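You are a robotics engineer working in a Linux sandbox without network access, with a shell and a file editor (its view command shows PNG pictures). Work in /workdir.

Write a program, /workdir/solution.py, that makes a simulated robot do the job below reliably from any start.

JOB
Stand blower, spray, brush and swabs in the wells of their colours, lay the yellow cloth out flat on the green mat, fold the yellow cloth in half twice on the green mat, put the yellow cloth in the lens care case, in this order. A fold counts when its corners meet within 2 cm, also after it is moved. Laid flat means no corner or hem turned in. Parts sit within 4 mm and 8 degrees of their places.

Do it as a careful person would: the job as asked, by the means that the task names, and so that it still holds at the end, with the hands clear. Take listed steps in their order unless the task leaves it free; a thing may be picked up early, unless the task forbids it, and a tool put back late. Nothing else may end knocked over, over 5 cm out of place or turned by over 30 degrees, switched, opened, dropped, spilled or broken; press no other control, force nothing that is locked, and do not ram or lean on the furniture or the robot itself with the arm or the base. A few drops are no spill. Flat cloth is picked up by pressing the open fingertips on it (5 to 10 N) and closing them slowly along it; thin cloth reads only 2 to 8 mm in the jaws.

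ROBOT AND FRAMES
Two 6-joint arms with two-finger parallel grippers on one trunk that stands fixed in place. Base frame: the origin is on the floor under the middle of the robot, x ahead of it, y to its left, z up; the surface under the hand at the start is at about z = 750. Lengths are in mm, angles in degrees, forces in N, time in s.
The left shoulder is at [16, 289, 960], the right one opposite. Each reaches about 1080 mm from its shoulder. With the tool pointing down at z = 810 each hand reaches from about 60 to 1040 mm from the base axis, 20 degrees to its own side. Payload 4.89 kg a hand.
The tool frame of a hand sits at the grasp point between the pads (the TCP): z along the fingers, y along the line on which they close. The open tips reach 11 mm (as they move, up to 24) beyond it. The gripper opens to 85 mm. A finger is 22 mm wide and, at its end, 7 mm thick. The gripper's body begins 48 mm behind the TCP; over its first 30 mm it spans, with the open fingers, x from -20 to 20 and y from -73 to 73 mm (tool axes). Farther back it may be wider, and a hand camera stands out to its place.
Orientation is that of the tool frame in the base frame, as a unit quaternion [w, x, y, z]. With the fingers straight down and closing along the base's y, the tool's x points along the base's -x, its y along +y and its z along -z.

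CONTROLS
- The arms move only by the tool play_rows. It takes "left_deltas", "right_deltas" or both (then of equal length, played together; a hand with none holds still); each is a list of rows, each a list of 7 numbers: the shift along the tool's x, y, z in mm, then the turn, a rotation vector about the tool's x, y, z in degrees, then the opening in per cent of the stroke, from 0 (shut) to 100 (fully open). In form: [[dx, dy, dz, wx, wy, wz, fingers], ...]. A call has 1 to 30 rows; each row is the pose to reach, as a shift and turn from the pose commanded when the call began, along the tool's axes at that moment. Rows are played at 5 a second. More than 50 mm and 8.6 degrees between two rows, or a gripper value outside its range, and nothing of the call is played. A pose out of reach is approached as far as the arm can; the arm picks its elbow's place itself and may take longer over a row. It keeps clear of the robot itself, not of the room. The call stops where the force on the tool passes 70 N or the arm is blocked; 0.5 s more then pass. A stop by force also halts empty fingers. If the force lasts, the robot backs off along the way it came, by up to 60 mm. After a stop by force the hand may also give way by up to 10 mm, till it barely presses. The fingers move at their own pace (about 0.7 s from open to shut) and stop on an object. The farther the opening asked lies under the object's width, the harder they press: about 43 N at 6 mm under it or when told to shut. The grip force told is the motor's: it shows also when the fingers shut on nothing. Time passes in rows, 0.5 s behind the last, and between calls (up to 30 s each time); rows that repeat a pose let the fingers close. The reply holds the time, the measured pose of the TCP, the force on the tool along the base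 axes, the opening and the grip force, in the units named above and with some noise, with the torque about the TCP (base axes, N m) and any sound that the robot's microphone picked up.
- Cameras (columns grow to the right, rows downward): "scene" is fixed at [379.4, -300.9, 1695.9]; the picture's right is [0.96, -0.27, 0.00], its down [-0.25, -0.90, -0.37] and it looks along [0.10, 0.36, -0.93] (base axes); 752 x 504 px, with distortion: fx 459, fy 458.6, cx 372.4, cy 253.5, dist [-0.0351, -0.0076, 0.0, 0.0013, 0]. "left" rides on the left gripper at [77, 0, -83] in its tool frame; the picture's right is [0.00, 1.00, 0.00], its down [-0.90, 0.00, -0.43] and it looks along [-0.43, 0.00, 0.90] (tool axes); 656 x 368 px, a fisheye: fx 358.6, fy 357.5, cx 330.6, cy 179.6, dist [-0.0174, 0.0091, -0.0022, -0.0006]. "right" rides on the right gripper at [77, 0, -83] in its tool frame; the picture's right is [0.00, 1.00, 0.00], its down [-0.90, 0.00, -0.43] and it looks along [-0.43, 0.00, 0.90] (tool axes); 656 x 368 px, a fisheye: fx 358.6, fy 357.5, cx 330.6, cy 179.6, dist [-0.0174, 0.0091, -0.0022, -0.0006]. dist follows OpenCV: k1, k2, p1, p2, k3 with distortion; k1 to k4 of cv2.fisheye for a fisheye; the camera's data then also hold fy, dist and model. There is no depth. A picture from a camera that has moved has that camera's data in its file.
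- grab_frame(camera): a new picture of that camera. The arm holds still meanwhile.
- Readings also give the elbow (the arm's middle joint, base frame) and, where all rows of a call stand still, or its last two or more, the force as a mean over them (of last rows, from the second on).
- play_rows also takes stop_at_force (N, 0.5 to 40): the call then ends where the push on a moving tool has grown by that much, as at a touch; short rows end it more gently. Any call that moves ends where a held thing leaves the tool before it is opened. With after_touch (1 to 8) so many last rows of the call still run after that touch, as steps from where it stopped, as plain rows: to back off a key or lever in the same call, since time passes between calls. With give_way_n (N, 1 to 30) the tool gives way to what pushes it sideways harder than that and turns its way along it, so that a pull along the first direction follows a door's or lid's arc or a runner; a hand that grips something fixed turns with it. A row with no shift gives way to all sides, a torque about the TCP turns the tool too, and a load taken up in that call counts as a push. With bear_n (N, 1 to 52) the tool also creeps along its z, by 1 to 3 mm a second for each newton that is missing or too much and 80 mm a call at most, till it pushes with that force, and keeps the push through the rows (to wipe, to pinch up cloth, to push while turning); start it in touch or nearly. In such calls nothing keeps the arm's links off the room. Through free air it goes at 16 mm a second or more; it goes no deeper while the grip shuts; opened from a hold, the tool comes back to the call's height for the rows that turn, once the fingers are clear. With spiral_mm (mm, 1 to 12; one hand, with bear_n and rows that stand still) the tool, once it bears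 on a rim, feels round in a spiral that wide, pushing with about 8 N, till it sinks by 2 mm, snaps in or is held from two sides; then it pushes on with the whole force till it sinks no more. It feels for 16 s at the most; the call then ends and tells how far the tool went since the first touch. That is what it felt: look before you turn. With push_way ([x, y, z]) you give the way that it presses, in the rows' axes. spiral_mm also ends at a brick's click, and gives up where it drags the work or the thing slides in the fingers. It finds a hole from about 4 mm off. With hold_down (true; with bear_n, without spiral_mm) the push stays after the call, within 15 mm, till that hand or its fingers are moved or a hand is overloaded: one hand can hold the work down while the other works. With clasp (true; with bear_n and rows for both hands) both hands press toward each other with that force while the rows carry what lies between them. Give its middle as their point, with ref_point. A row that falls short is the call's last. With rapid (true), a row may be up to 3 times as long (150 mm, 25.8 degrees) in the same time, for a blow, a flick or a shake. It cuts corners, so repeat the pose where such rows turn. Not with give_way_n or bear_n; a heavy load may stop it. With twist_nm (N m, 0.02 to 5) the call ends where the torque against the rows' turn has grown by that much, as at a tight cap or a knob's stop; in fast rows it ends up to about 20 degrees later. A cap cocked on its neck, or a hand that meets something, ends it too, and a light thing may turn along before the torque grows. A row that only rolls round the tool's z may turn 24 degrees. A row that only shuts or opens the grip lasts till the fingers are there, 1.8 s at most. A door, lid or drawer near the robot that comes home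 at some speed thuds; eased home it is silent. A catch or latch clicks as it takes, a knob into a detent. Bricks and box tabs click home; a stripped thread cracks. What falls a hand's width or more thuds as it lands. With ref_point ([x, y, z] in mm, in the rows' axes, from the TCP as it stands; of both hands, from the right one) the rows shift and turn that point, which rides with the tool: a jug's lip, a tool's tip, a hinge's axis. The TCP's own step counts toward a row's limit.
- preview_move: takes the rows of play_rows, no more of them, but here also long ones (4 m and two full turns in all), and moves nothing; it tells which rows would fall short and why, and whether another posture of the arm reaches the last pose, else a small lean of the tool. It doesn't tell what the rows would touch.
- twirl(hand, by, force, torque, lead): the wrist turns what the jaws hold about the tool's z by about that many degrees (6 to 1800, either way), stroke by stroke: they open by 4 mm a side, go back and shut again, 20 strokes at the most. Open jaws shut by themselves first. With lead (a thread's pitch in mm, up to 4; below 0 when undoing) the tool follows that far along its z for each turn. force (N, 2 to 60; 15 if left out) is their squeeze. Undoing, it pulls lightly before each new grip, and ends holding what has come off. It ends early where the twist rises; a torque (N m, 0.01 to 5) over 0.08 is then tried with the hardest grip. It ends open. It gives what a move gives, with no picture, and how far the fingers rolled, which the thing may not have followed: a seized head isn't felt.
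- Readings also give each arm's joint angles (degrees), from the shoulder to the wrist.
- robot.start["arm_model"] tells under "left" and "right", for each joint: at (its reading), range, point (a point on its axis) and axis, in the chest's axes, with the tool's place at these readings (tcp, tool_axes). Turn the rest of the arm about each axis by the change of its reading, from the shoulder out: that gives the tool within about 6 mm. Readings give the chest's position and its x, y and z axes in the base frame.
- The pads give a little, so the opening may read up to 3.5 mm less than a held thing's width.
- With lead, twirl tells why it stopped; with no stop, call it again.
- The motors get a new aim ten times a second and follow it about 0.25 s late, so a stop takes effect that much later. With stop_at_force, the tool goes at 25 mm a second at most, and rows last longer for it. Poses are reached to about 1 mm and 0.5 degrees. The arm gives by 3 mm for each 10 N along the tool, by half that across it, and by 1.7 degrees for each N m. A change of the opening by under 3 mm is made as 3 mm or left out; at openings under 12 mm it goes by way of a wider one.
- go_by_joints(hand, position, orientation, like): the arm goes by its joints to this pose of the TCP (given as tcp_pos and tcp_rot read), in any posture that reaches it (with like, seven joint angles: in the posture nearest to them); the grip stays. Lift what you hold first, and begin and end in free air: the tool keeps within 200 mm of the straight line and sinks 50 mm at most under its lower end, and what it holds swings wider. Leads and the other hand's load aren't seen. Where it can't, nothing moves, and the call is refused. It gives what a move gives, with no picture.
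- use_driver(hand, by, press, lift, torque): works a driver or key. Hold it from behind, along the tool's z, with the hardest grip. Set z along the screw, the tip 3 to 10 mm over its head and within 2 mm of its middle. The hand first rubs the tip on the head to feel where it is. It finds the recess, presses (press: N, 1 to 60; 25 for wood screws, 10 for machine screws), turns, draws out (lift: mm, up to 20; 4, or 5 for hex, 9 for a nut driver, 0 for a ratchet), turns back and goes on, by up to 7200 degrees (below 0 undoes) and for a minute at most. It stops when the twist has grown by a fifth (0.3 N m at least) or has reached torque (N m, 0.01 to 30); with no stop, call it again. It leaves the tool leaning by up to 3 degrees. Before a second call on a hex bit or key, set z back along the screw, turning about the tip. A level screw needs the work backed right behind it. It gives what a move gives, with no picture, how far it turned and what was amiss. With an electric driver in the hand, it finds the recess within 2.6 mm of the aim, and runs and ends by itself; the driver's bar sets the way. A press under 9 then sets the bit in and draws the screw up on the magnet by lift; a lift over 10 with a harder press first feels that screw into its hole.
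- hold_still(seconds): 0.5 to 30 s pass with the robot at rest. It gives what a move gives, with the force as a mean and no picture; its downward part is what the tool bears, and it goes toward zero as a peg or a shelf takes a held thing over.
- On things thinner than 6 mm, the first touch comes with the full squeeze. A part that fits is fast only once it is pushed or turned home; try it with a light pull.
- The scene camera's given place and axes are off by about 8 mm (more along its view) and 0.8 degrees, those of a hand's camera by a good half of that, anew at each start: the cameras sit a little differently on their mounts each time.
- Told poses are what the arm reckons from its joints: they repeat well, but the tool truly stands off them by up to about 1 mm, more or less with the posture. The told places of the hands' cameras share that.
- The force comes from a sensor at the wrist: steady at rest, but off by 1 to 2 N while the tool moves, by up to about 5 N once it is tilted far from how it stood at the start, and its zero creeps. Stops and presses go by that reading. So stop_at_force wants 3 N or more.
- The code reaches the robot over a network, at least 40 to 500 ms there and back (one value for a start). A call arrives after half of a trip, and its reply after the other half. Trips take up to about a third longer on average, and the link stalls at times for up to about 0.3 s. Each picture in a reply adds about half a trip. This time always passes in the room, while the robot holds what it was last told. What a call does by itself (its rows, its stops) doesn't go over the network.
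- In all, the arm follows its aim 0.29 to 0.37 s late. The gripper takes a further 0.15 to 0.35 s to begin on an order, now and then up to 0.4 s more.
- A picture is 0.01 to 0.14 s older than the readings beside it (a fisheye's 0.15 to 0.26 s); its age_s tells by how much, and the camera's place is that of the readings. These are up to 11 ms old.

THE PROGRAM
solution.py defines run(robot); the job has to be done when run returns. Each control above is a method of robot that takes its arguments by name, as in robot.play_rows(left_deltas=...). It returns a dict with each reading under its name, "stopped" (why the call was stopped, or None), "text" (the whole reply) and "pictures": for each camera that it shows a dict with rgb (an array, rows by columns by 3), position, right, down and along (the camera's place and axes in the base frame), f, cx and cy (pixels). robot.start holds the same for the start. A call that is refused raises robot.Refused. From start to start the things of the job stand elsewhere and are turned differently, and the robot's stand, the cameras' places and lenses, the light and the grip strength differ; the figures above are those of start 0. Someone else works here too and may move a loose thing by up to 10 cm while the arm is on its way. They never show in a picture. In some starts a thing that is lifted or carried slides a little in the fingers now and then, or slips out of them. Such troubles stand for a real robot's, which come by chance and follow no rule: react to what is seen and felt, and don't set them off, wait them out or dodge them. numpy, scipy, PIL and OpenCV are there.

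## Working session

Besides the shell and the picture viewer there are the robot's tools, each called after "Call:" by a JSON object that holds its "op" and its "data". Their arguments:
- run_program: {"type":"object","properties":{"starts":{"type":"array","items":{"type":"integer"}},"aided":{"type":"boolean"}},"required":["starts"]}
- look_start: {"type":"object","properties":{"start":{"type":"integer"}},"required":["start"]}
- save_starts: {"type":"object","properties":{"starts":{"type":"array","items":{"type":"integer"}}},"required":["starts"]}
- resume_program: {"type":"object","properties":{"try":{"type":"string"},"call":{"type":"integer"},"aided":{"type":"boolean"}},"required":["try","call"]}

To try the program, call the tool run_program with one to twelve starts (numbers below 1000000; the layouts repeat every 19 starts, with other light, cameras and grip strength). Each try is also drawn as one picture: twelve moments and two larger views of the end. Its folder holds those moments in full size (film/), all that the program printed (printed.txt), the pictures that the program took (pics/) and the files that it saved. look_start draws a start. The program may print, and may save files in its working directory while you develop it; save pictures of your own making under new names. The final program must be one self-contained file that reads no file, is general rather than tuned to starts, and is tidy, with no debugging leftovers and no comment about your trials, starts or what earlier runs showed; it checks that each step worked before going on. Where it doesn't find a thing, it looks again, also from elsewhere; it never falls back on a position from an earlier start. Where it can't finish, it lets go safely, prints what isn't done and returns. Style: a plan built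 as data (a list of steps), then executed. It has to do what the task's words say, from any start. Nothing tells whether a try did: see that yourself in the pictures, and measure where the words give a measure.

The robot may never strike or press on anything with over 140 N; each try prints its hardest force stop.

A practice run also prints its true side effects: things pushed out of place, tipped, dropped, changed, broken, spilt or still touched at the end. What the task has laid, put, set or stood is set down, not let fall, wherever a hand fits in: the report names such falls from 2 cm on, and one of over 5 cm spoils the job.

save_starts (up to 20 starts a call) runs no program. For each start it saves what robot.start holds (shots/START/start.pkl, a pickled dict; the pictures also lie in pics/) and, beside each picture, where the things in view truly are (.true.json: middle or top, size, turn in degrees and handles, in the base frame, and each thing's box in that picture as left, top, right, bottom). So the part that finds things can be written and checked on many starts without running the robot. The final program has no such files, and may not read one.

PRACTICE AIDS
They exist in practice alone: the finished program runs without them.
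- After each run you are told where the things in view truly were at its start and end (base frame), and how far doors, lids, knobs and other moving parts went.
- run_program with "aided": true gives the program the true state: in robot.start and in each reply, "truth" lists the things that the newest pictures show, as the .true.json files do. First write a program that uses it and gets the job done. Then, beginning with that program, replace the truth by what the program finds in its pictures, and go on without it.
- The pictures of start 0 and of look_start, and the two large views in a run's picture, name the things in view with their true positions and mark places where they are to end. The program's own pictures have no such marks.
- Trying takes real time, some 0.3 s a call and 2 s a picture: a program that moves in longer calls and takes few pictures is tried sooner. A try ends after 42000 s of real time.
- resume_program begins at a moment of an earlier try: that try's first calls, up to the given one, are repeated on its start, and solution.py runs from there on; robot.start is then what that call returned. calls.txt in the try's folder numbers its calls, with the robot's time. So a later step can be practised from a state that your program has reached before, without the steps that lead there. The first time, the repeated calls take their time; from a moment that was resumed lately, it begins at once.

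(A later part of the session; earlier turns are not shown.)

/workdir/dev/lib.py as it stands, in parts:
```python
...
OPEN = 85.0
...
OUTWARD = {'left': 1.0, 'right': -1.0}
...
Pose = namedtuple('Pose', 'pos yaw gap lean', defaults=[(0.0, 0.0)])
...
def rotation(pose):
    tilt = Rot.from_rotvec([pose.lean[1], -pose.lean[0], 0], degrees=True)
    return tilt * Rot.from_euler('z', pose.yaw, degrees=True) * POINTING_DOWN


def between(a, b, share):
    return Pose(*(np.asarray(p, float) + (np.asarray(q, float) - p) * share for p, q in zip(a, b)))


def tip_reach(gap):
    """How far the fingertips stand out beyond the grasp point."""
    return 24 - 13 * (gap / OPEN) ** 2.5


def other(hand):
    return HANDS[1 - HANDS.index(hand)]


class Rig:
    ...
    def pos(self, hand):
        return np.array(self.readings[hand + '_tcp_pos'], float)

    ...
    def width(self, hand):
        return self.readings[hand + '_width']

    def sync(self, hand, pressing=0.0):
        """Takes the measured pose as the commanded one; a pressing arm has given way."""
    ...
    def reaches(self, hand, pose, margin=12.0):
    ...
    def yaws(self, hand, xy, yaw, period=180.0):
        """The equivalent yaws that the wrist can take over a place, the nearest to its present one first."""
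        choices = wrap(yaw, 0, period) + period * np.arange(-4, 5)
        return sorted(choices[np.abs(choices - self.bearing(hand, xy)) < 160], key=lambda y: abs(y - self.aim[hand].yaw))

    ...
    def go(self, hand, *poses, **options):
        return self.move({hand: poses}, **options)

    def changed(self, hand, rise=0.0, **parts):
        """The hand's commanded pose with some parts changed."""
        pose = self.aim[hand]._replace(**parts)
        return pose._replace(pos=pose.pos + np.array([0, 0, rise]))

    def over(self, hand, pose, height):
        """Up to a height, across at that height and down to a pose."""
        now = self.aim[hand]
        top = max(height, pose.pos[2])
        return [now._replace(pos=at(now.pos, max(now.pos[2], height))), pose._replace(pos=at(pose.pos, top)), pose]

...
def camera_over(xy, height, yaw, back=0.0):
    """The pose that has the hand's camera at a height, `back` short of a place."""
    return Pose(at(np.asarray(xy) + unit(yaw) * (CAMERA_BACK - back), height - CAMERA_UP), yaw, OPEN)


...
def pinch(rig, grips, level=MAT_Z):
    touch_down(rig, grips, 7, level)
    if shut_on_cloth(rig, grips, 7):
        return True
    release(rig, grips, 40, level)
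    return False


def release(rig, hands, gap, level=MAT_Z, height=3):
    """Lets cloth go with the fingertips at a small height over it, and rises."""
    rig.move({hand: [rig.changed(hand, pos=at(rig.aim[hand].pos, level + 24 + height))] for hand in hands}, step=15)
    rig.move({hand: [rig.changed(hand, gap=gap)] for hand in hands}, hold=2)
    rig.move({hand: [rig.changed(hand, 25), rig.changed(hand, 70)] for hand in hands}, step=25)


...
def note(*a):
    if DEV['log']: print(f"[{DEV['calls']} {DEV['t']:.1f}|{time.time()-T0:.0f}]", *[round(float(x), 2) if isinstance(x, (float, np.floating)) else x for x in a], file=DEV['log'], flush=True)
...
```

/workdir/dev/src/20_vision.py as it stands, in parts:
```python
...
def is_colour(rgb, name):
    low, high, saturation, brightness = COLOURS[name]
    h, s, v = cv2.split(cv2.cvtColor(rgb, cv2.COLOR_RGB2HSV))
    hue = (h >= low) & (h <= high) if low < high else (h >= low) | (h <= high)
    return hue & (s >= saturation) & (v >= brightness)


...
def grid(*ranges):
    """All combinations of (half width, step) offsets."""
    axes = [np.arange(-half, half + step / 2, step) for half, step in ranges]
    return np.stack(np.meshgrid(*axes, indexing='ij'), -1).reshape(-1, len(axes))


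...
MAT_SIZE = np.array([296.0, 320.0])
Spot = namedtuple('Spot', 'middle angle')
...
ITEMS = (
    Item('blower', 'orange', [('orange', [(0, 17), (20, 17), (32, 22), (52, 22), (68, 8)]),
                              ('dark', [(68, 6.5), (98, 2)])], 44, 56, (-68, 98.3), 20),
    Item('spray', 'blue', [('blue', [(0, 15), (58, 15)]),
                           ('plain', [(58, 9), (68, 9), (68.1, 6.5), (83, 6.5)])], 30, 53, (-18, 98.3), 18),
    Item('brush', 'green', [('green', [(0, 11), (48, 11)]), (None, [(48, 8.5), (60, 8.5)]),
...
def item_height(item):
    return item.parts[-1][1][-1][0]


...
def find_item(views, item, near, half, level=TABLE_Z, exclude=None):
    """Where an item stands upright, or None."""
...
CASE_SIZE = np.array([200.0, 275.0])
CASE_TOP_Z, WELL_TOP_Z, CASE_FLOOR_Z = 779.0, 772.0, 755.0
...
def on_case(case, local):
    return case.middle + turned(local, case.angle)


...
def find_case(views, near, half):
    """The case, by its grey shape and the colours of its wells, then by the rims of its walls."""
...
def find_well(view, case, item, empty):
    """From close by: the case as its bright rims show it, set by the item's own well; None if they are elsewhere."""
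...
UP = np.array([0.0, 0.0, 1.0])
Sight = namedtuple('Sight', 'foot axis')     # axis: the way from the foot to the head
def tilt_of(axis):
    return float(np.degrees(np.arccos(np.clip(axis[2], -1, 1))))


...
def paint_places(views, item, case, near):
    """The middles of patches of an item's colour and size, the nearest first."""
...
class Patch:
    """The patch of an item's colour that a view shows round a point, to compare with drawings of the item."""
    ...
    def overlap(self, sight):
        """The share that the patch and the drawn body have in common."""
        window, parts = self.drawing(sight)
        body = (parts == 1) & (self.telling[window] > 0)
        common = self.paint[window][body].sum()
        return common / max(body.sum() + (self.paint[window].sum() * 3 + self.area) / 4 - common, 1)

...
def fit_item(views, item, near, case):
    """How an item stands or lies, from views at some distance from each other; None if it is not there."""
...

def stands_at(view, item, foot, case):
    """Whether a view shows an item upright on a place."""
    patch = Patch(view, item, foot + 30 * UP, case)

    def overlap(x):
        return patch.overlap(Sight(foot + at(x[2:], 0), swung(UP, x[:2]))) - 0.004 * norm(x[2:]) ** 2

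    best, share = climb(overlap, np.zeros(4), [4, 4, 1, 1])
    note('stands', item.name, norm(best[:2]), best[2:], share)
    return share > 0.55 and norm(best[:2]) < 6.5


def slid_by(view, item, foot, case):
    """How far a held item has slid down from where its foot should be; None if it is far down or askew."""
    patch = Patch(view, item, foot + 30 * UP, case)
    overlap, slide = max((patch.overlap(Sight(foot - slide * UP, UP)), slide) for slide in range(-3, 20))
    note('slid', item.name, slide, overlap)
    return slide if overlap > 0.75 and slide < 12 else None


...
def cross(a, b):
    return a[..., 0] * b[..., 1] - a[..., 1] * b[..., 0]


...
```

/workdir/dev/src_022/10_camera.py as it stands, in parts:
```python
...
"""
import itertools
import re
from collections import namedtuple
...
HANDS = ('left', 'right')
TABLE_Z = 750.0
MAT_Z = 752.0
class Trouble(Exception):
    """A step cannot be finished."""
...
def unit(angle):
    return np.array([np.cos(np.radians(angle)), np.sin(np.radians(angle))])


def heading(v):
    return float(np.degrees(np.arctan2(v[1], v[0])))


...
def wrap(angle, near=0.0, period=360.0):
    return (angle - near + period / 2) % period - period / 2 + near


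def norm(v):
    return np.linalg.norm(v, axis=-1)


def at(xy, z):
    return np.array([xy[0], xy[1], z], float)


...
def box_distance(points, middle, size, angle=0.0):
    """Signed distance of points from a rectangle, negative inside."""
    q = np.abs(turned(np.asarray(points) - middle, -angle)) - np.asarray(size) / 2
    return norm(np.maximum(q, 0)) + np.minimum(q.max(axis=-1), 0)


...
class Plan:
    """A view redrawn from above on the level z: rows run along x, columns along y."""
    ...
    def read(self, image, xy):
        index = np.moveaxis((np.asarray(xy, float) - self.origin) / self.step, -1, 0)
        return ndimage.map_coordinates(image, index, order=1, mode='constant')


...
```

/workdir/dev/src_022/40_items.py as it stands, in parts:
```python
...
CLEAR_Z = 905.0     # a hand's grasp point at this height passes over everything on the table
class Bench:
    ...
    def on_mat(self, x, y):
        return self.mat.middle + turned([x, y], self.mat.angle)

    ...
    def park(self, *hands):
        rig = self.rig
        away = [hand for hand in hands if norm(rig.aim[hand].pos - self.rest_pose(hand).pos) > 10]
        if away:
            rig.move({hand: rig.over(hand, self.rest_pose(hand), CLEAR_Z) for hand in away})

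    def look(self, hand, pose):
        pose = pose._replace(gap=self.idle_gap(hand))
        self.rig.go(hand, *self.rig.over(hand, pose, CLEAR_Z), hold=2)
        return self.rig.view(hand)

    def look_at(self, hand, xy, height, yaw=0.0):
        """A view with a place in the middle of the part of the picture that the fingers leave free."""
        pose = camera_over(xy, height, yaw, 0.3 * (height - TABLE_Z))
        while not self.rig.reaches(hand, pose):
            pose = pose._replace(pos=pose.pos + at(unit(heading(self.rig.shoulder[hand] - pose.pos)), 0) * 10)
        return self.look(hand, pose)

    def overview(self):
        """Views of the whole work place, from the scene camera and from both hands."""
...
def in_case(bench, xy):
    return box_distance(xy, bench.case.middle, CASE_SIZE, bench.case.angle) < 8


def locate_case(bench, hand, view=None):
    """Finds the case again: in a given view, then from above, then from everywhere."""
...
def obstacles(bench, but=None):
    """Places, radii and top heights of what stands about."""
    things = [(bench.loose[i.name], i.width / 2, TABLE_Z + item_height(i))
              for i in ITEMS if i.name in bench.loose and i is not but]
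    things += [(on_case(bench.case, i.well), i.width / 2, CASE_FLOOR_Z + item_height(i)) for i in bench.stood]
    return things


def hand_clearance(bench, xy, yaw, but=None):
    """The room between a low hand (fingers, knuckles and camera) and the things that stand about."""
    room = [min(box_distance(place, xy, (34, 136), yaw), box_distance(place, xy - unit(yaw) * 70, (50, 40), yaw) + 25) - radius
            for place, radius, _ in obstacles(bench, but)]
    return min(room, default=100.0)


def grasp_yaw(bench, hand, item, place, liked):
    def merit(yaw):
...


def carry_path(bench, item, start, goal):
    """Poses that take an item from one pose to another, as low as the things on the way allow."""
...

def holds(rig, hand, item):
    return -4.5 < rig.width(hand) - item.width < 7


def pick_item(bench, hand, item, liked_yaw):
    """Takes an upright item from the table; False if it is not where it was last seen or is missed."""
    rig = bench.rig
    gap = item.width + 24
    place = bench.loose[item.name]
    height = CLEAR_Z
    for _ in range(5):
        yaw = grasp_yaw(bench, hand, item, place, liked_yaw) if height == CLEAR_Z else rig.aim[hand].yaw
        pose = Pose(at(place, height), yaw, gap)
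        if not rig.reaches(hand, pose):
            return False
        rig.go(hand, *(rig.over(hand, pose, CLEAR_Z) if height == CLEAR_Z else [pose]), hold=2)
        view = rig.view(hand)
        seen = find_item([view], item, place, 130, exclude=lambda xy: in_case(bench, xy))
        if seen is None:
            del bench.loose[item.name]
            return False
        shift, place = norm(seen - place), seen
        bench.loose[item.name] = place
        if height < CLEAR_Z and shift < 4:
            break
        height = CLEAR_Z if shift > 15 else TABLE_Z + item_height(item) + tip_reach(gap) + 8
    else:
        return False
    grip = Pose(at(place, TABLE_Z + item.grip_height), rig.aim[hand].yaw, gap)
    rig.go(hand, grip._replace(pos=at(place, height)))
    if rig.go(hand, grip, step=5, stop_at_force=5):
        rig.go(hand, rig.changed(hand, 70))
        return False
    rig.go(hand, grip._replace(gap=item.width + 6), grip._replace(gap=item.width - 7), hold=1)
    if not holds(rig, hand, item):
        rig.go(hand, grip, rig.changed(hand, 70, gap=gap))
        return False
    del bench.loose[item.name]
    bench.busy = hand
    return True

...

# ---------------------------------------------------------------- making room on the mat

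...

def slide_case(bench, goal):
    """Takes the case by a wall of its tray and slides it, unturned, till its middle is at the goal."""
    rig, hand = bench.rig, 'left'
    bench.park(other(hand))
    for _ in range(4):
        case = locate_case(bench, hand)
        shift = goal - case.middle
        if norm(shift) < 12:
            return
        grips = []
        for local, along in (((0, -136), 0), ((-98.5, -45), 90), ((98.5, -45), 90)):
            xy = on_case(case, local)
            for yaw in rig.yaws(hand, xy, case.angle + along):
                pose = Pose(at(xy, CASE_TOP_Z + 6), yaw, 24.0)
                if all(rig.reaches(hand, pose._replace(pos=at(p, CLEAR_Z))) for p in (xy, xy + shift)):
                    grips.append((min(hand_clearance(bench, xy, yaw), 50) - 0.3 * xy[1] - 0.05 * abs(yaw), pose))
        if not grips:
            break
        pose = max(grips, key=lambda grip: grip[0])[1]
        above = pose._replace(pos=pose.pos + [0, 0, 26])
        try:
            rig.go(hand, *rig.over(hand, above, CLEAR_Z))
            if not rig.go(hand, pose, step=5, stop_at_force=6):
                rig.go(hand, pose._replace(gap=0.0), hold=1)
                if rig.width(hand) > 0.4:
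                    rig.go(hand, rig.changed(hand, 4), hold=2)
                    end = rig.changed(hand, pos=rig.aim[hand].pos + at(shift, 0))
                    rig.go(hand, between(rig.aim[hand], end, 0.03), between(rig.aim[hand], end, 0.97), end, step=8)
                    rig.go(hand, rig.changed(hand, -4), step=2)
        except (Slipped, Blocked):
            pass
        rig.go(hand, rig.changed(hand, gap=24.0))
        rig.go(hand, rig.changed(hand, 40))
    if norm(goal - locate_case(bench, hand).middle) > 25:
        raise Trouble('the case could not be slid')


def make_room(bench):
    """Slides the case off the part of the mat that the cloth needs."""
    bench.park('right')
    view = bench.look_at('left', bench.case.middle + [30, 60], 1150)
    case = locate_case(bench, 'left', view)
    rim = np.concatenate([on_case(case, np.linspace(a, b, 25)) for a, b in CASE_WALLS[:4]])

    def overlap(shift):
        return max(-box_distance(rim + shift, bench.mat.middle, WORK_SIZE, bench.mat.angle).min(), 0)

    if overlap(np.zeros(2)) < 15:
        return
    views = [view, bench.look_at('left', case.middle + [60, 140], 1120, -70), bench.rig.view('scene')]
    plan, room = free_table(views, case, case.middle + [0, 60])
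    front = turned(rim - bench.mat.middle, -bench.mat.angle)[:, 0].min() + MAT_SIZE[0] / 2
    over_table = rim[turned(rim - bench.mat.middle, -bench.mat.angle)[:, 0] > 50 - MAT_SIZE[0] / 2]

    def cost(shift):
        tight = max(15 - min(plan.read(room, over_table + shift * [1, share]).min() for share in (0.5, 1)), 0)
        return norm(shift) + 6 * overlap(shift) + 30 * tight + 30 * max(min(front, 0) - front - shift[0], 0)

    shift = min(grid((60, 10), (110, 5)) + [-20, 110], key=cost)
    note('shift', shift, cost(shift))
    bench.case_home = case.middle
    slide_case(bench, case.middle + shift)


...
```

```bash
cd /workdir/dev; python3 - <<'E'
import re
p='src/20_vision.py'; s=open(p).read()
s=s.replace("return slide if overlap > 0.75 and slide < 12 else None","return slide if overlap > 0.6 and slide < 12 else None")
s=s.replace("patch = Patch(view, item, foot + 30 * UP, case)\n\n    def overlap(x):","patch = Patch(view, item, foot + 38 * UP, case)\n\n    def overlap(x):")
open(p,'w').write(s)

p='src/40_items.py'; s=open(p).read()
a=s.index("def holds(rig, hand, item):"); b=s.index("# ---------------------------------------------------------------- making room on the mat")
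new='''def holds(rig, hand, item):
    return -4.5 < rig.width(hand) - item.width < 7


def backed(pose, length):
    """A pose drawn back along its fingers."""
    return pose._replace(pos=pose.pos - rotation(pose).apply([0, 0, length]))


def seize(bench, hand, item, grip):
    """Goes on to a grip and shuts the fingers on an item; False if they meet something or miss it."""
    rig = bench.rig
    if not rig.go(hand, grip, step=5, stop_at_force=5):
        rig.go(hand, grip._replace(gap=item.width + 6), grip._replace(gap=item.width - 7), hold=1)
        if holds(rig, hand, item):
            bench.loose.pop(item.name, None)
            bench.busy = hand
            return True
    rig.go(hand, rig.changed(hand, gap=grip.gap), backed(grip, 70))
    return False


def let_go(bench, hand, item):
    """Opens the fingers round an item and draws them clear of it."""
    rig, bench.busy = bench.rig, None
    loose = rig.changed(hand, gap=min(item.width + 24, 60))
    rig.go(hand, loose, hold=2)
    rig.go(hand, backed(loose, item_height(item) - item.grip_height + 35), step=15)


def put_down(bench, hand, item):
    """Lowers the held item till it touches, and lets go."""
    bench.rig.go(hand, bench.rig.changed(hand, -30), step=3, stop_at_force=4)
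    let_go(bench, hand, item)


def set_down(bench, hand, item):
    """Stands the held item on a free place of the mat."""
    rig, place = bench.rig, free_spot(bench, item)
    above = rig.changed(hand, pos=at(place, MAT_Z + item.grip_height + 12))
    rig.go(hand, *carry_path(bench, item, rig.aim[hand], above), step=30)
    put_down(bench, hand, item)
    bench.loose[item.name] = place


def room_at(bench, item, xy):
    """How far a place is from the other things."""
    return min(*[norm(xy - place) - radius for place, radius, _ in obstacles(bench, item)],
               box_distance(xy, bench.case.middle, CASE_SIZE, bench.case.angle) + 20,
               norm(bench.heap - xy).min(initial=200.0) + 20)


def mat_places(bench):
    return [bench.on_mat(x - 10, y - 20) for x, y in grid((80, 20), (100, 20))]


def free_spot(bench, item):
    """A place on the mat, clear of other things, that both hands reach."""
    places = [xy for xy in mat_places(bench) if all(bench.rig.reaches(h, Pose(at(xy, CLEAR_Z), 0.0, OPEN), 25) for h in HANDS)]
    return max(places, key=lambda xy: min(room_at(bench, item, xy), 95) - 0.05 * norm(xy - bench.on_mat(-40, -60)))


def nearest_hand(bench, xy):
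    return min(HANDS, key=lambda hand: norm(xy - bench.rig.shoulder[hand][:2]))


def tug_cloth_off(bench, hand, item):
    """Draws the cloth a little away from an item that it touches."""
    rig, place = bench.rig, bench.loose[item.name]
    view = bench.look(hand, camera_over(place, 1030, rig.yaws(hand, place, heading(bench.heap.mean(axis=0) - place), 360)[0], 12))
    plan = Plan(view, place, 150, TABLE_Z + 25, 2.0)
    yellow = ndimage.binary_opening(is_colour(plan.rgb, 'yellow'), np.ones((3, 3)))
    note('cloth gap', norm(plan.xy[yellow] - place).min(initial=99.0) - item.width / 2)
    if norm(plan.xy[yellow] - place).min(initial=99.0) > item.width / 2 + 8:
        return
    inner = plan.xy[ndimage.binary_erosion(yellow, iterations=7)]
    for xy in sorted(inner, key=lambda xy: abs(norm(xy - place) - 55))[:400:10]:
        end = xy + unit(heading(bench.heap.mean(axis=0) - place)) * 45
        for yaw in rig.yaws(hand, xy, heading(place - xy), 45):
            if all(hand_clearance(bench, p, yaw) > 12 and rig.reaches(hand, Pose(at(p, CLEAR_Z), yaw, 0.0)) for p in (xy, end)):
                if pinch(rig, {hand: Pose(at(xy, CLEAR_Z), yaw, 40.0)}):
                    rig.go(hand, rig.changed(hand, pos=at(end, rig.aim[hand].pos[2] + 10)), step=8)
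                    release(rig, [hand], 44)
                return


def pick_item(bench, hand, item, liked_yaw):
    """Takes an upright item from the table; False if it is not standing where it was last seen, or is missed."""
    rig = bench.rig
    gap = item.width + 24
    if norm(bench.heap - bench.loose[item.name]).min(initial=99.0) < item.width / 2 + 25:
        tug_cloth_off(bench, hand, item)
    place, height = bench.loose[item.name], CLEAR_Z
    for _ in range(5):
        yaw = grasp_yaw(bench, hand, item, place, liked_yaw) if height == CLEAR_Z else rig.aim[hand].yaw
        pose = Pose(at(place, height), yaw, gap)
        if not rig.reaches(hand, pose):
            return False
        rig.go(hand, *(rig.over(hand, pose, CLEAR_Z) if height == CLEAR_Z else [pose]), hold=2)
        view = rig.view(hand)
        seen = find_item([view], item, place, 130, exclude=lambda xy: in_case(bench, xy))
        if seen is None or norm(seen - place) < 15 and not stands_at(view, item, at(seen, TABLE_Z), bench.case, 15):
            del bench.loose[item.name]
            return False
        shift, place = norm(seen - place), seen
        bench.loose[item.name] = place
        if height < CLEAR_Z and shift < 4:
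            rig.go(hand, pose._replace(pos=at(place, height)))
            return seize(bench, hand, item, rig.changed(hand, pos=at(place, TABLE_Z + item.grip_height)))
        height = CLEAR_Z if shift > 15 else TABLE_Z + item_height(item) + tip_reach(gap) + 8
    return False


def well_poses(bench, hand, item):
    """Where the hand holds an item to look at its well, and where the item then stands in it."""
    well = on_case(bench.case, item.well)
    for yaw in (*bench.rig.yaws(hand, well, bench.case.angle + 180, 360), *bench.rig.yaws(hand, well, bench.case.angle, 360)):
        across = unit(bench.case.angle + 90)
        looking = Pose(at(well - 45 * across, CASE_TOP_Z + 18 + item.grip_height), yaw, item.width - 7)
        seated = looking._replace(pos=at(well, CASE_FLOOR_Z + item.grip_height))
        if all(bench.rig.reaches(hand, p._replace(pos=at(p.pos, CLEAR_Z + 20))) for p in (looking, seated)):
            return looking, seated
    return None


def lower_into(rig, hand, mouth):
    """Lowers an item from 9 mm over its well, feeling round the rim if it catches; True once it is in."""
    def depth():
        return mouth.pos[2] - 9 - rig.pos(hand)[2]

    rig.go(hand, mouth._replace(pos=at(mouth.pos, rig.aim[hand].pos[2])), mouth, step=15, hold=1)
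    rig.go(hand, mouth._replace(pos=mouth.pos - [0, 0, 38]), step=3, stop_at_force=5)
    caught = depth()
    note('depth', caught)
    if caught > 11:
        return True
    rig.go(hand, rig.aim[hand], hold=2, bear_n=9, spiral_mm=5)
    note('spiral', depth(), rig.pos(hand) - mouth.pos)
    return depth() > min(caught + 9, 11)


def put_in_well(bench, hand, item):
    """Stands the held item in its well; False if it had to be put down elsewhere."""
    rig = bench.rig
    empty = [i for i in ITEMS if i not in bench.stood]
    for _ in range(3):
        poses = well_poses(bench, hand, item)
        if poses is None:
            break
        looking, seated = poses
        rig.go(hand, *carry_path(bench, item, rig.aim[hand], looking), step=35, hold=2)
        view = rig.view(hand)
        slide = slid_by(view, item, rig.pos(hand) - item.grip_height * UP, bench.case)
        if slide is None:
            rig.go(hand, rig.changed(hand, 45), step=15)
            rig.go(hand, rig.changed(hand, pos=at(free_spot(bench, item), rig.aim[hand].pos[2])), step=25)
            rig.go(hand, rig.changed(hand, -100), step=5, stop_at_force=4)
            let_go(bench, hand, item)
            return False
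        case = find_well(view, bench.case, item, empty)
        if case is None:
            rig.go(hand, rig.changed(hand, 170), hold=2)
            locate_case(bench, hand, rig.view(hand))
            continue
        bench.case = case
        height = WELL_TOP_Z + 9 + item.grip_height + max(slide - 2, 0)
        if lower_into(rig, hand, seated._replace(pos=at(on_case(case, item.well), height))):
            let_go(bench, hand, item)
            return True
        rig.go(hand, rig.changed(hand, 30), step=15)
    set_down(bench, hand, item)
    return False


def stands_in_well(bench, hand, item):
    """Looks at a well from its side, and from another side if that shows something amiss."""
    rig = bench.rig
    for side in (-1, 1):
        well = on_case(bench.case, item.well)
        pose = camera_over(well + unit(bench.case.angle + 90) * side * 120, 1010,
                           rig.yaws(hand, well, bench.case.angle)[0], 50)
        view = bench.look(hand, bench.within_reach(hand, pose))
        case = locate_case(bench, hand, view)
        if stands_at(view, item, at(on_case(case, item.well), CASE_FLOOR_Z), case, 6.5):
            return True
    return False


def stand_item(bench, item):
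    rig = bench.rig
    for _ in range(8):
        try:
            if item.name not in bench.loose and not set_upright(bench, item):
                continue
            above = Pose(at(bench.loose[item.name], CLEAR_Z), 0.0, OPEN)
            takers = [hand for hand in HANDS[::-1] if rig.reaches(hand, above, 20)]
            if not takers:
                raise Trouble(f'the {item.name} is out of reach')
            hand = next((h for h in takers if well_poses(bench, h, item)), takers[0])
            bench.park(other(hand))
            poses = well_poses(bench, hand, item)
            if (pick_item(bench, hand, item, poses[0].yaw if poses else rig.aim[hand].yaw)
                    and put_in_well(bench, hand, item) and stands_in_well(bench, hand, item)):
                bench.stood.append(item)
                return
        except (Slipped, Blocked) as mishap:
            note('MISHAP', mishap)
            bench.loose.pop(item.name, None)
            clear_hands(bench)
    raise Trouble(f'the {item.name} does not stand in its well')


def check_items(bench):
    """Stands again what no longer stands properly in its well."""
    bench.park('right')
    row = on_case(bench.case, (0, -60))
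    view = bench.look('left', bench.within_reach('left', camera_over(row, 1080, bench.rig.yaws('left', row, bench.case.angle)[0], 80)))
    case = locate_case(bench, 'left', view)
    for item in ITEMS:
        if not stands_at(view, item, at(on_case(case, item.well), CASE_FLOOR_Z), case, 6.5):
            bench.park('right')
            if not stands_in_well(bench, 'left', item):
                bench.stood.remove(item)
                stand_item(bench, item)


def clear_hands(bench):
    """After a mishap: opens the hands where they are and draws them back, up and apart."""
    rig, bench.busy = bench.rig, None
    for hand in HANDS:
        rig.sync(hand)
        for move in (lambda: rig.changed(hand, gap=min(rig.width(hand) + 30, OPEN)), lambda: backed(rig.aim[hand], 40),
                     lambda: rig.changed(hand, pos=rig.aim[hand].pos + [0, OUTWARD[hand] * 25, 60])):
            with contextlib.suppress(Slipped, Blocked):
                rig.go(hand, move(), step=20, hold=1)


# ---------------------------------------------------------------- fallen items

def sight_item(bench, item, near=None):
    """How an item lies or stands, from two close views of each patch of its colour in turn."""
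    if near is None:
        views = bench.overview()
        bench.case = find_case(views, bench.case.middle, 130) or bench.case
        places = paint_places(views, item, bench.case, bench.mat.middle)
    for place in [near] if near is not None else places[:5]:
        hand = nearest_hand(bench, place)
        if bench.rig.reaches(hand, Pose(at(place, CLEAR_Z), 0.0, OPEN)):
            bench.park(other(hand))
            sight = fit_item([bench.look_at(hand, place + [0, side], 1000) for side in (-75, 75)], item, place, bench.case)
            if sight:
                return sight
    return None if near is None else sight_item(bench, item)


def grip_on(bench, item, sight, yaw, lean):
    """The pose that has the fingertips round an item's body, leaning toward its foot and clear of the ground."""
    pose = Pose(None, yaw, item.width + 20, -unit(heading(sight.axis)) * lean)
    way = rotation(pose).apply([0, 0, 1])
    tips = sight.foot + sight.axis * (item.grip_height - 23) + way * 5 * norm(np.cross(way, sight.axis))
    lowest = (CASE_FLOOR_Z + 2 if in_case(bench, tips[:2]) else MAT_Z) + 2 + 11 * unit(lean)[1]
    return pose._replace(pos=tips - way * (max(lowest - tips[2], 0) / -way[2] + 23))


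def erecting(bench, hand, item, sight):
    """The grip on a lying item, the pose in which it then stands on the same spot, and the room for both; or None."""
    xy, way, tilt = (sight.foot + 30 * sight.axis)[:2], heading(sight.axis), tilt_of(sight.axis)
    for yaw in bench.rig.yaws(hand, xy, way, 360):
        grip = grip_on(bench, item, sight, yaw, min(tilt - 35, 55))
        stand = grip._replace(lean=grip.lean + unit(way) * tilt)
        foot = (rotation(stand) * rotation(grip).inv()).apply(sight.foot - grip.pos)
        stand = stand._replace(pos=at(xy, MAT_Z + 12) - foot, gap=item.width - 7)
        if all(bench.rig.reaches(hand, pose._replace(pos=at(pose.pos, z)), 25) for pose in (grip, stand) for z in (780, CLEAR_Z)):
            swept = xy + np.outer(np.linspace(-150, 120, 10), unit(way))
            beyond = box_distance(swept, bench.on_mat(-100, 0), MAT_SIZE + [200, 60], bench.mat.angle).max()
            return grip, stand, min(*(room_at(bench, item, p) - 75 for p in swept), -beyond)
    return None


def fetch(bench, item, sight):
    """Lays a lying item where there is room to stand it up; tells the place."""
    rig, way = bench.rig, heading(sight.axis)
    options = []
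    for hand, xy, goal in itertools.product(HANDS, mat_places(bench)[::3], range(-135, 136, 45)):
        plan = erecting(bench, hand, item, Sight(at(xy - 30 * unit(goal), MAT_Z + item.width / 2), at(unit(goal), 0)))
        for yaw in rig.yaws(hand, sight.foot, way) if plan else []:
            grip = grip_on(bench, item, sight, yaw, 0)
            laid = Pose(at(xy, grip.pos[2] + 8), yaw + wrap(goal - way), item.width - 7)
            if all(rig.reaches(hand, pose._replace(pos=at(pose.pos, CLEAR_Z))) for pose in (grip, laid)):
                options.append((min(plan[2], 25) + min(hand_clearance(bench, grip.pos[:2], yaw, item), 10)
                                - 0.03 * abs(laid.yaw - yaw) - 0.02 * norm(laid.pos - grip.pos), hand, grip, laid))
    if not options:
        raise Trouble(f'the {item.name} lies out of reach')
    _, hand, grip, laid = max(options, key=lambda option: option[0])
    bench.park(other(hand))
    rig.go(hand, *rig.over(hand, backed(grip, 45), CLEAR_Z))
    if not seize(bench, hand, item, grip):
        return None
    way_there = np.linspace(grip.pos[:2], laid.pos[:2], 12)
    crowded = any(norm(way_there - place).min() < radius + 85 for place, radius, _ in obstacles(bench, item))
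    rig.go(hand, *rig.over(hand, laid, CLEAR_Z if crowded else grip.pos[2] + 42), step=25)
    rig.go(hand, rig.changed(hand, -45), step=3, stop_at_force=4)
    let_go(bench, hand, item)
    return laid.pos[:2]


def set_upright(bench, item):
    """Finds an item that is lost, has fallen or sits askew, and stands it on the mat; False if that fails."""
    rig, near = bench.rig, None
    for fetched in range(3):
        sight = sight_item(bench, item, near)
        if sight is None:
            return False
        xy, tilt = sight.foot[:2], tilt_of(sight.axis)
        note('SIGHT', sight, tilt)
        if tilt < 12 and not in_case(bench, xy):
            bench.loose[item.name] = xy
            return True
        if tilt < 50:
            hand = nearest_hand(bench, xy)
            bench.park(other(hand))
            grip = grip_on(bench, item, sight, grasp_yaw(bench, hand, item, xy, rig.yaws(hand, xy, bench.case.angle)[0]), tilt)
            rig.go(hand, *rig.over(hand, backed(grip, 65), CLEAR_Z))
            if not seize(bench, hand, item, grip):
                return False
            rig.go(hand, backed(rig.aim[hand], 30), backed(rig.aim[hand], 40)._replace(lean=(0.0, 0.0)), step=10)
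            set_down(bench, hand, item)
            return True
        plans = [(hand, *plan) for hand in HANDS if (plan := erecting(bench, hand, item, sight))]
        hand, grip, stand, room = max(plans, key=lambda plan: plan[3], default=(None, None, None, -np.inf))
        if room > -25 * fetched:
            bench.park(other(hand))
            rig.go(hand, *rig.over(hand, backed(grip, 45), CLEAR_Z))
            if not seize(bench, hand, item, grip):
                return False
            rig.go(hand, rig.changed(hand, 22), stand._replace(pos=stand.pos + 8 * UP), stand, step=15)
            put_down(bench, hand, item)
            bench.loose[item.name] = (sight.foot + 30 * sight.axis)[:2]
            return True
        near = fetch(bench, item, sight)
    return False


'''
s=s[:a]+new+s[b:]
s=s.replace('''        pose = camera_over(xy, height, yaw, 0.3 * (height - TABLE_Z))
        while not self.rig.reaches(hand, pose):
            pose = pose._replace(pos=pose.pos + at(unit(heading(self.rig.shoulder[hand] - pose.pos)), 0) * 10)
        return self.look(hand, pose)
''','''        return self.look(hand, self.within_reach(hand, camera_over(xy, height, yaw, 0.3 * (height - TABLE_Z))))
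''').replace('''    def look(self, hand, pose):
''','''    def within_reach(self, hand, pose):
        """A pose, drawn toward the shoulder as far as needed."""
        for _ in range(40):
            if self.rig.reaches(hand, pose):
                break
            pose = pose._replace(pos=pose.pos + at(unit(heading(self.rig.shoulder[hand] - pose.pos)), 0) * 10)
        return pose

    def look(self, hand, pose):
''')
# sliding the case: keep and restore its angle
a=s.index("def slide_case(bench, goal):"); b=s.index("def make_room(bench):")
s=s[:a]+'''def slide_case(bench, goal):
    """Takes the case by a wall of its tray and slides it to a place."""
    rig, hand = bench.rig, 'left'
    bench.park(other(hand))
    for attempt in range(5):
        case = locate_case(bench, hand)
        miss, turn = norm(goal.middle - case.middle), wrap(goal.angle - case.angle)
        if miss < 12 + 4 * attempt and abs(turn) < 6 + 3 * attempt:
            return
        grips = []
        for local, along in (((0, -136), 0), ((-98.5, -45), 90), ((98.5, -45), 90)):
            xy = on_case(case, local)
            for yaw in rig.yaws(hand, xy, case.angle + along):
                pose = Pose(at(xy, CASE_TOP_Z + 6), yaw, 24.0)
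                end = Pose(at(on_case(goal, local), CASE_TOP_Z + 10), yaw + turn, 0.0)
                if all(rig.reaches(hand, p._replace(pos=at(p.pos, CLEAR_Z))) for p in (pose, end)):
                    grips.append((min(hand_clearance(bench, xy, yaw), 50) - 0.3 * xy[1] - 0.05 * abs(yaw), pose, end))
        if not grips or attempt == 4:
            break
        _, pose, end = max(grips, key=lambda grip: grip[0])
        with contextlib.suppress(Slipped, Blocked):
            rig.go(hand, *rig.over(hand, backed(pose, 26), CLEAR_Z))
            if not rig.go(hand, pose, step=5, stop_at_force=6):
                rig.go(hand, pose._replace(gap=0.0), hold=1)
                if rig.width(hand) > 0.4:
                    rig.go(hand, rig.changed(hand, 4), hold=2)
                    rig.go(hand, between(rig.aim[hand], end, 0.03), between(rig.aim[hand], end, 0.97), end, step=8)
                    rig.go(hand, rig.changed(hand, -4), step=2)
        rig.go(hand, rig.changed(hand, gap=24.0))
        rig.go(hand, rig.changed(hand, 40))
    raise Trouble('the case could not be slid')


'''+s[b:]
s=s.replace("""    bench.case_home = case.middle
    slide_case(bench, case.middle + shift)""","""    bench.case_home = bench.case_home or case
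    slide_case(bench, Spot(case.middle + shift, case.angle))""")
open(p,'w').write(s)
p='src/20_vision.py'; s=open(p).read()
s=s.replace('''def stands_at(view, item, foot, case):
    """Whether a view shows an item upright on a place."""''','''def stands_at(view, item, foot, case, tilt):
    """Whether a view shows an item on a place, upright within an angle."""''').replace("return share > 0.55 and norm(best[:2]) < 6.5","return share > 0.5 and norm(best[:2]) < tilt")
open(p,'w').write(s)
p='src/10_camera.py'; s=open(p).read()
s=s.replace("import itertools\n","import contextlib\nimport itertools\n"); open(p,'w').write(s)
E
./mk.sh; python3 -c "import lib"
```

```text
(no output)
```

```bash
cd /workdir/dev; cat cz.py | head -30; grep -h -E "TRUE (released|seen)|STYLE|outline" ../runs/022_start{121,126,124}/log.txt | grep -A3 "STYLE A15" | cut -c1-250; ls ../runs/022_start119 | grep "^v1[23]"
```

```text
# cz.py COLS HALF STEP run:start:from:to | files : contrast-stretched top views with true corners (z in label)
import sys; sys.path.insert(0,'/workdir/dev')
from cm import *
def tile2(f,half,step):
    d=pickle.load(open(f,'rb')); v=View(d['pic'],d['mount'],d['gap'])
    t=[x for x in (d['truth'] or []) if x['name']=='yellow cloth']
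    p=Plan(v,[600,0],500,754,4.0); c=p.xy[largest_patch(is_colour(p.rgb,'yellow'))].mean(0)
    p=Plan(v,c,half,754,step); y=is_colour(p.rgb,'yellow'); g=p.rgb[...,1].astype(float); m=np.median(g[y]); s=np.clip(150+(g/m-1)*420,0,255)
    im=np.where(y[...,None],np.dstack([s,s,s*0.6]),p.rgb*0.45).astype(np.uint8)
    im=np.ascontiguousarray(im[::-1,::-1]); n=len(im)-1
    px=lambda q:(int(n-(q[1]-p.origin[1])/step),int(n-(q[0]-p.origin[0])/step))
    if t:
        for k,q in enumerate(t[0]['own_corners']):
            q2=v.on_level(v.project(np.array([q],float)),754)[0]
            cv2.circle(im,px(q2),2,(255,0,0),-1); cv2.putText(im,f'{q[2]-753:.0f}',(px(q2)[0]+3,px(q2)[1]-3),0,0.4,(0,255,255),1)
    cv2.putText(im,f.split('/')[-2][4:]+' '+f.split('/')[-1][:4]+(' %.2f top %d'%(t[0]['lies_open'],t[0]['top_z']-753) if t else ''),(4,12),0,0.42,(255,255,255),1)
    return im
if __name__=='__main__':
    cols,half,step=int(sys.argv[1]),float(sys.argv[2]),float(sys.argv[3]); fs=[]
    for a in sys.argv[4:]:
        if ':' in a:
            r,s,*k=a.split(':'); f=seen_files(r,s); fs+=f[int(k[0]):(int(k[1]) if len(k)>1 and k[1] else None)] if k else f
        else: fs.append(a)
    sheet([tile2(f,half,step) for f in fs],cols)
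[86 204.9|1666] STYLE A15 lay 180.0 turn 0.29
[98 234.6|1953] TRUE released [[436, -116, 753], [442, 124, 753], [676, 129, 753], [674, -115, 753]] open 0.99 top 765.0 sides [240.0, 234.0, 244.0, 238.0]
[105 246.6|2026] TRUE seen [[409, -114, 753], [440, 123, 755], [664, 120, 753], [650, -122, 753]] open 0.97 top 768.0 sides [239.0, 224.0, 242.0, 241.0]
[105 246.6|2026] outline area 0.96 [538.73   2.72] [248.1  249.06] -2.9 [([408, -111], 93, 0.9, 2), ([651, -122], 100, 1.1, 1), ([664, 120], 94, 1.6, 0), ([438, 125], 81, 1.6, 2)]
[105 246.6|2026] STYLE A15 lay 0.0 turn 3.08
[117 272.1|2191] TRUE released [[411, -122, 753], [413, 120, 753], [644, 124, 754], [645, -122, 754]] open 0.96 top 767.0 sides [242.0, 231.0, 246.0, 234.0]
[124 284.3|2262] TRUE seen [[414, -120, 753], [418, 121, 753], [647, 122, 758], [642, -120, 754]] open 0.92 top 768.0 sides [241.0, 229.0, 242.0, 228.0]
[124 284.3|2262] outline area 0.94 [531.06   0.05] [235. 248.] -0.0 [([413, -118], 89, 1.0, 1), ([646, -123], 82, 1.7, 5), ([649, 122], 76, 1.5, 2), ([418, 122], 92, 1.0, 2)]
--
[43 119.3|967] STYLE A15 lay 180.0 turn -5.48
[55 147.5|1211] TRUE released [[673, 204, 755], [441, 223, 754], [444, -22, 753], [672, -12, 754]] open 0.93 top 770.0 sides [233.0, 245.0, 228.0, 216.0]
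[62 160.9|1310] TRUE seen [[667, 199, 754], [439, 222, 754], [413, -17, 753], [648, -29, 754]] open 0.93 top 767.0 sides [229.0, 240.0, 235.0, 229.0]
[62 160.9|1310] outline area 0.93 [542.87  93.43] [237.44 250.26] -5.4 [([412, -18], 87, 1.3, 1), ([650, -28], 88, 0.7, 2), ([672, 196], 90, 1.1, 5), ([438, 223], 86, 1.5, 1)]
v120_left.pkl
v123_left.pkl
v124_right.pkl
v137_left.pkl
v138_right.pkl
```

```bash
cd /workdir/dev; R=../runs; python3 cz.py 4 150 0.75 $R/022_start119/v137_left.pkl $R/022_start119/v138_right.pkl $R/018_start88/v147_left.pkl $R/018_start76/v111_left.pkl $R/018_start88/v164_left.pkl $R/018_start86/v122_left.pkl $R/018_start76/v128_left.pkl $R/018_start86/v105_left.pkl
```

```text
(no output)
```

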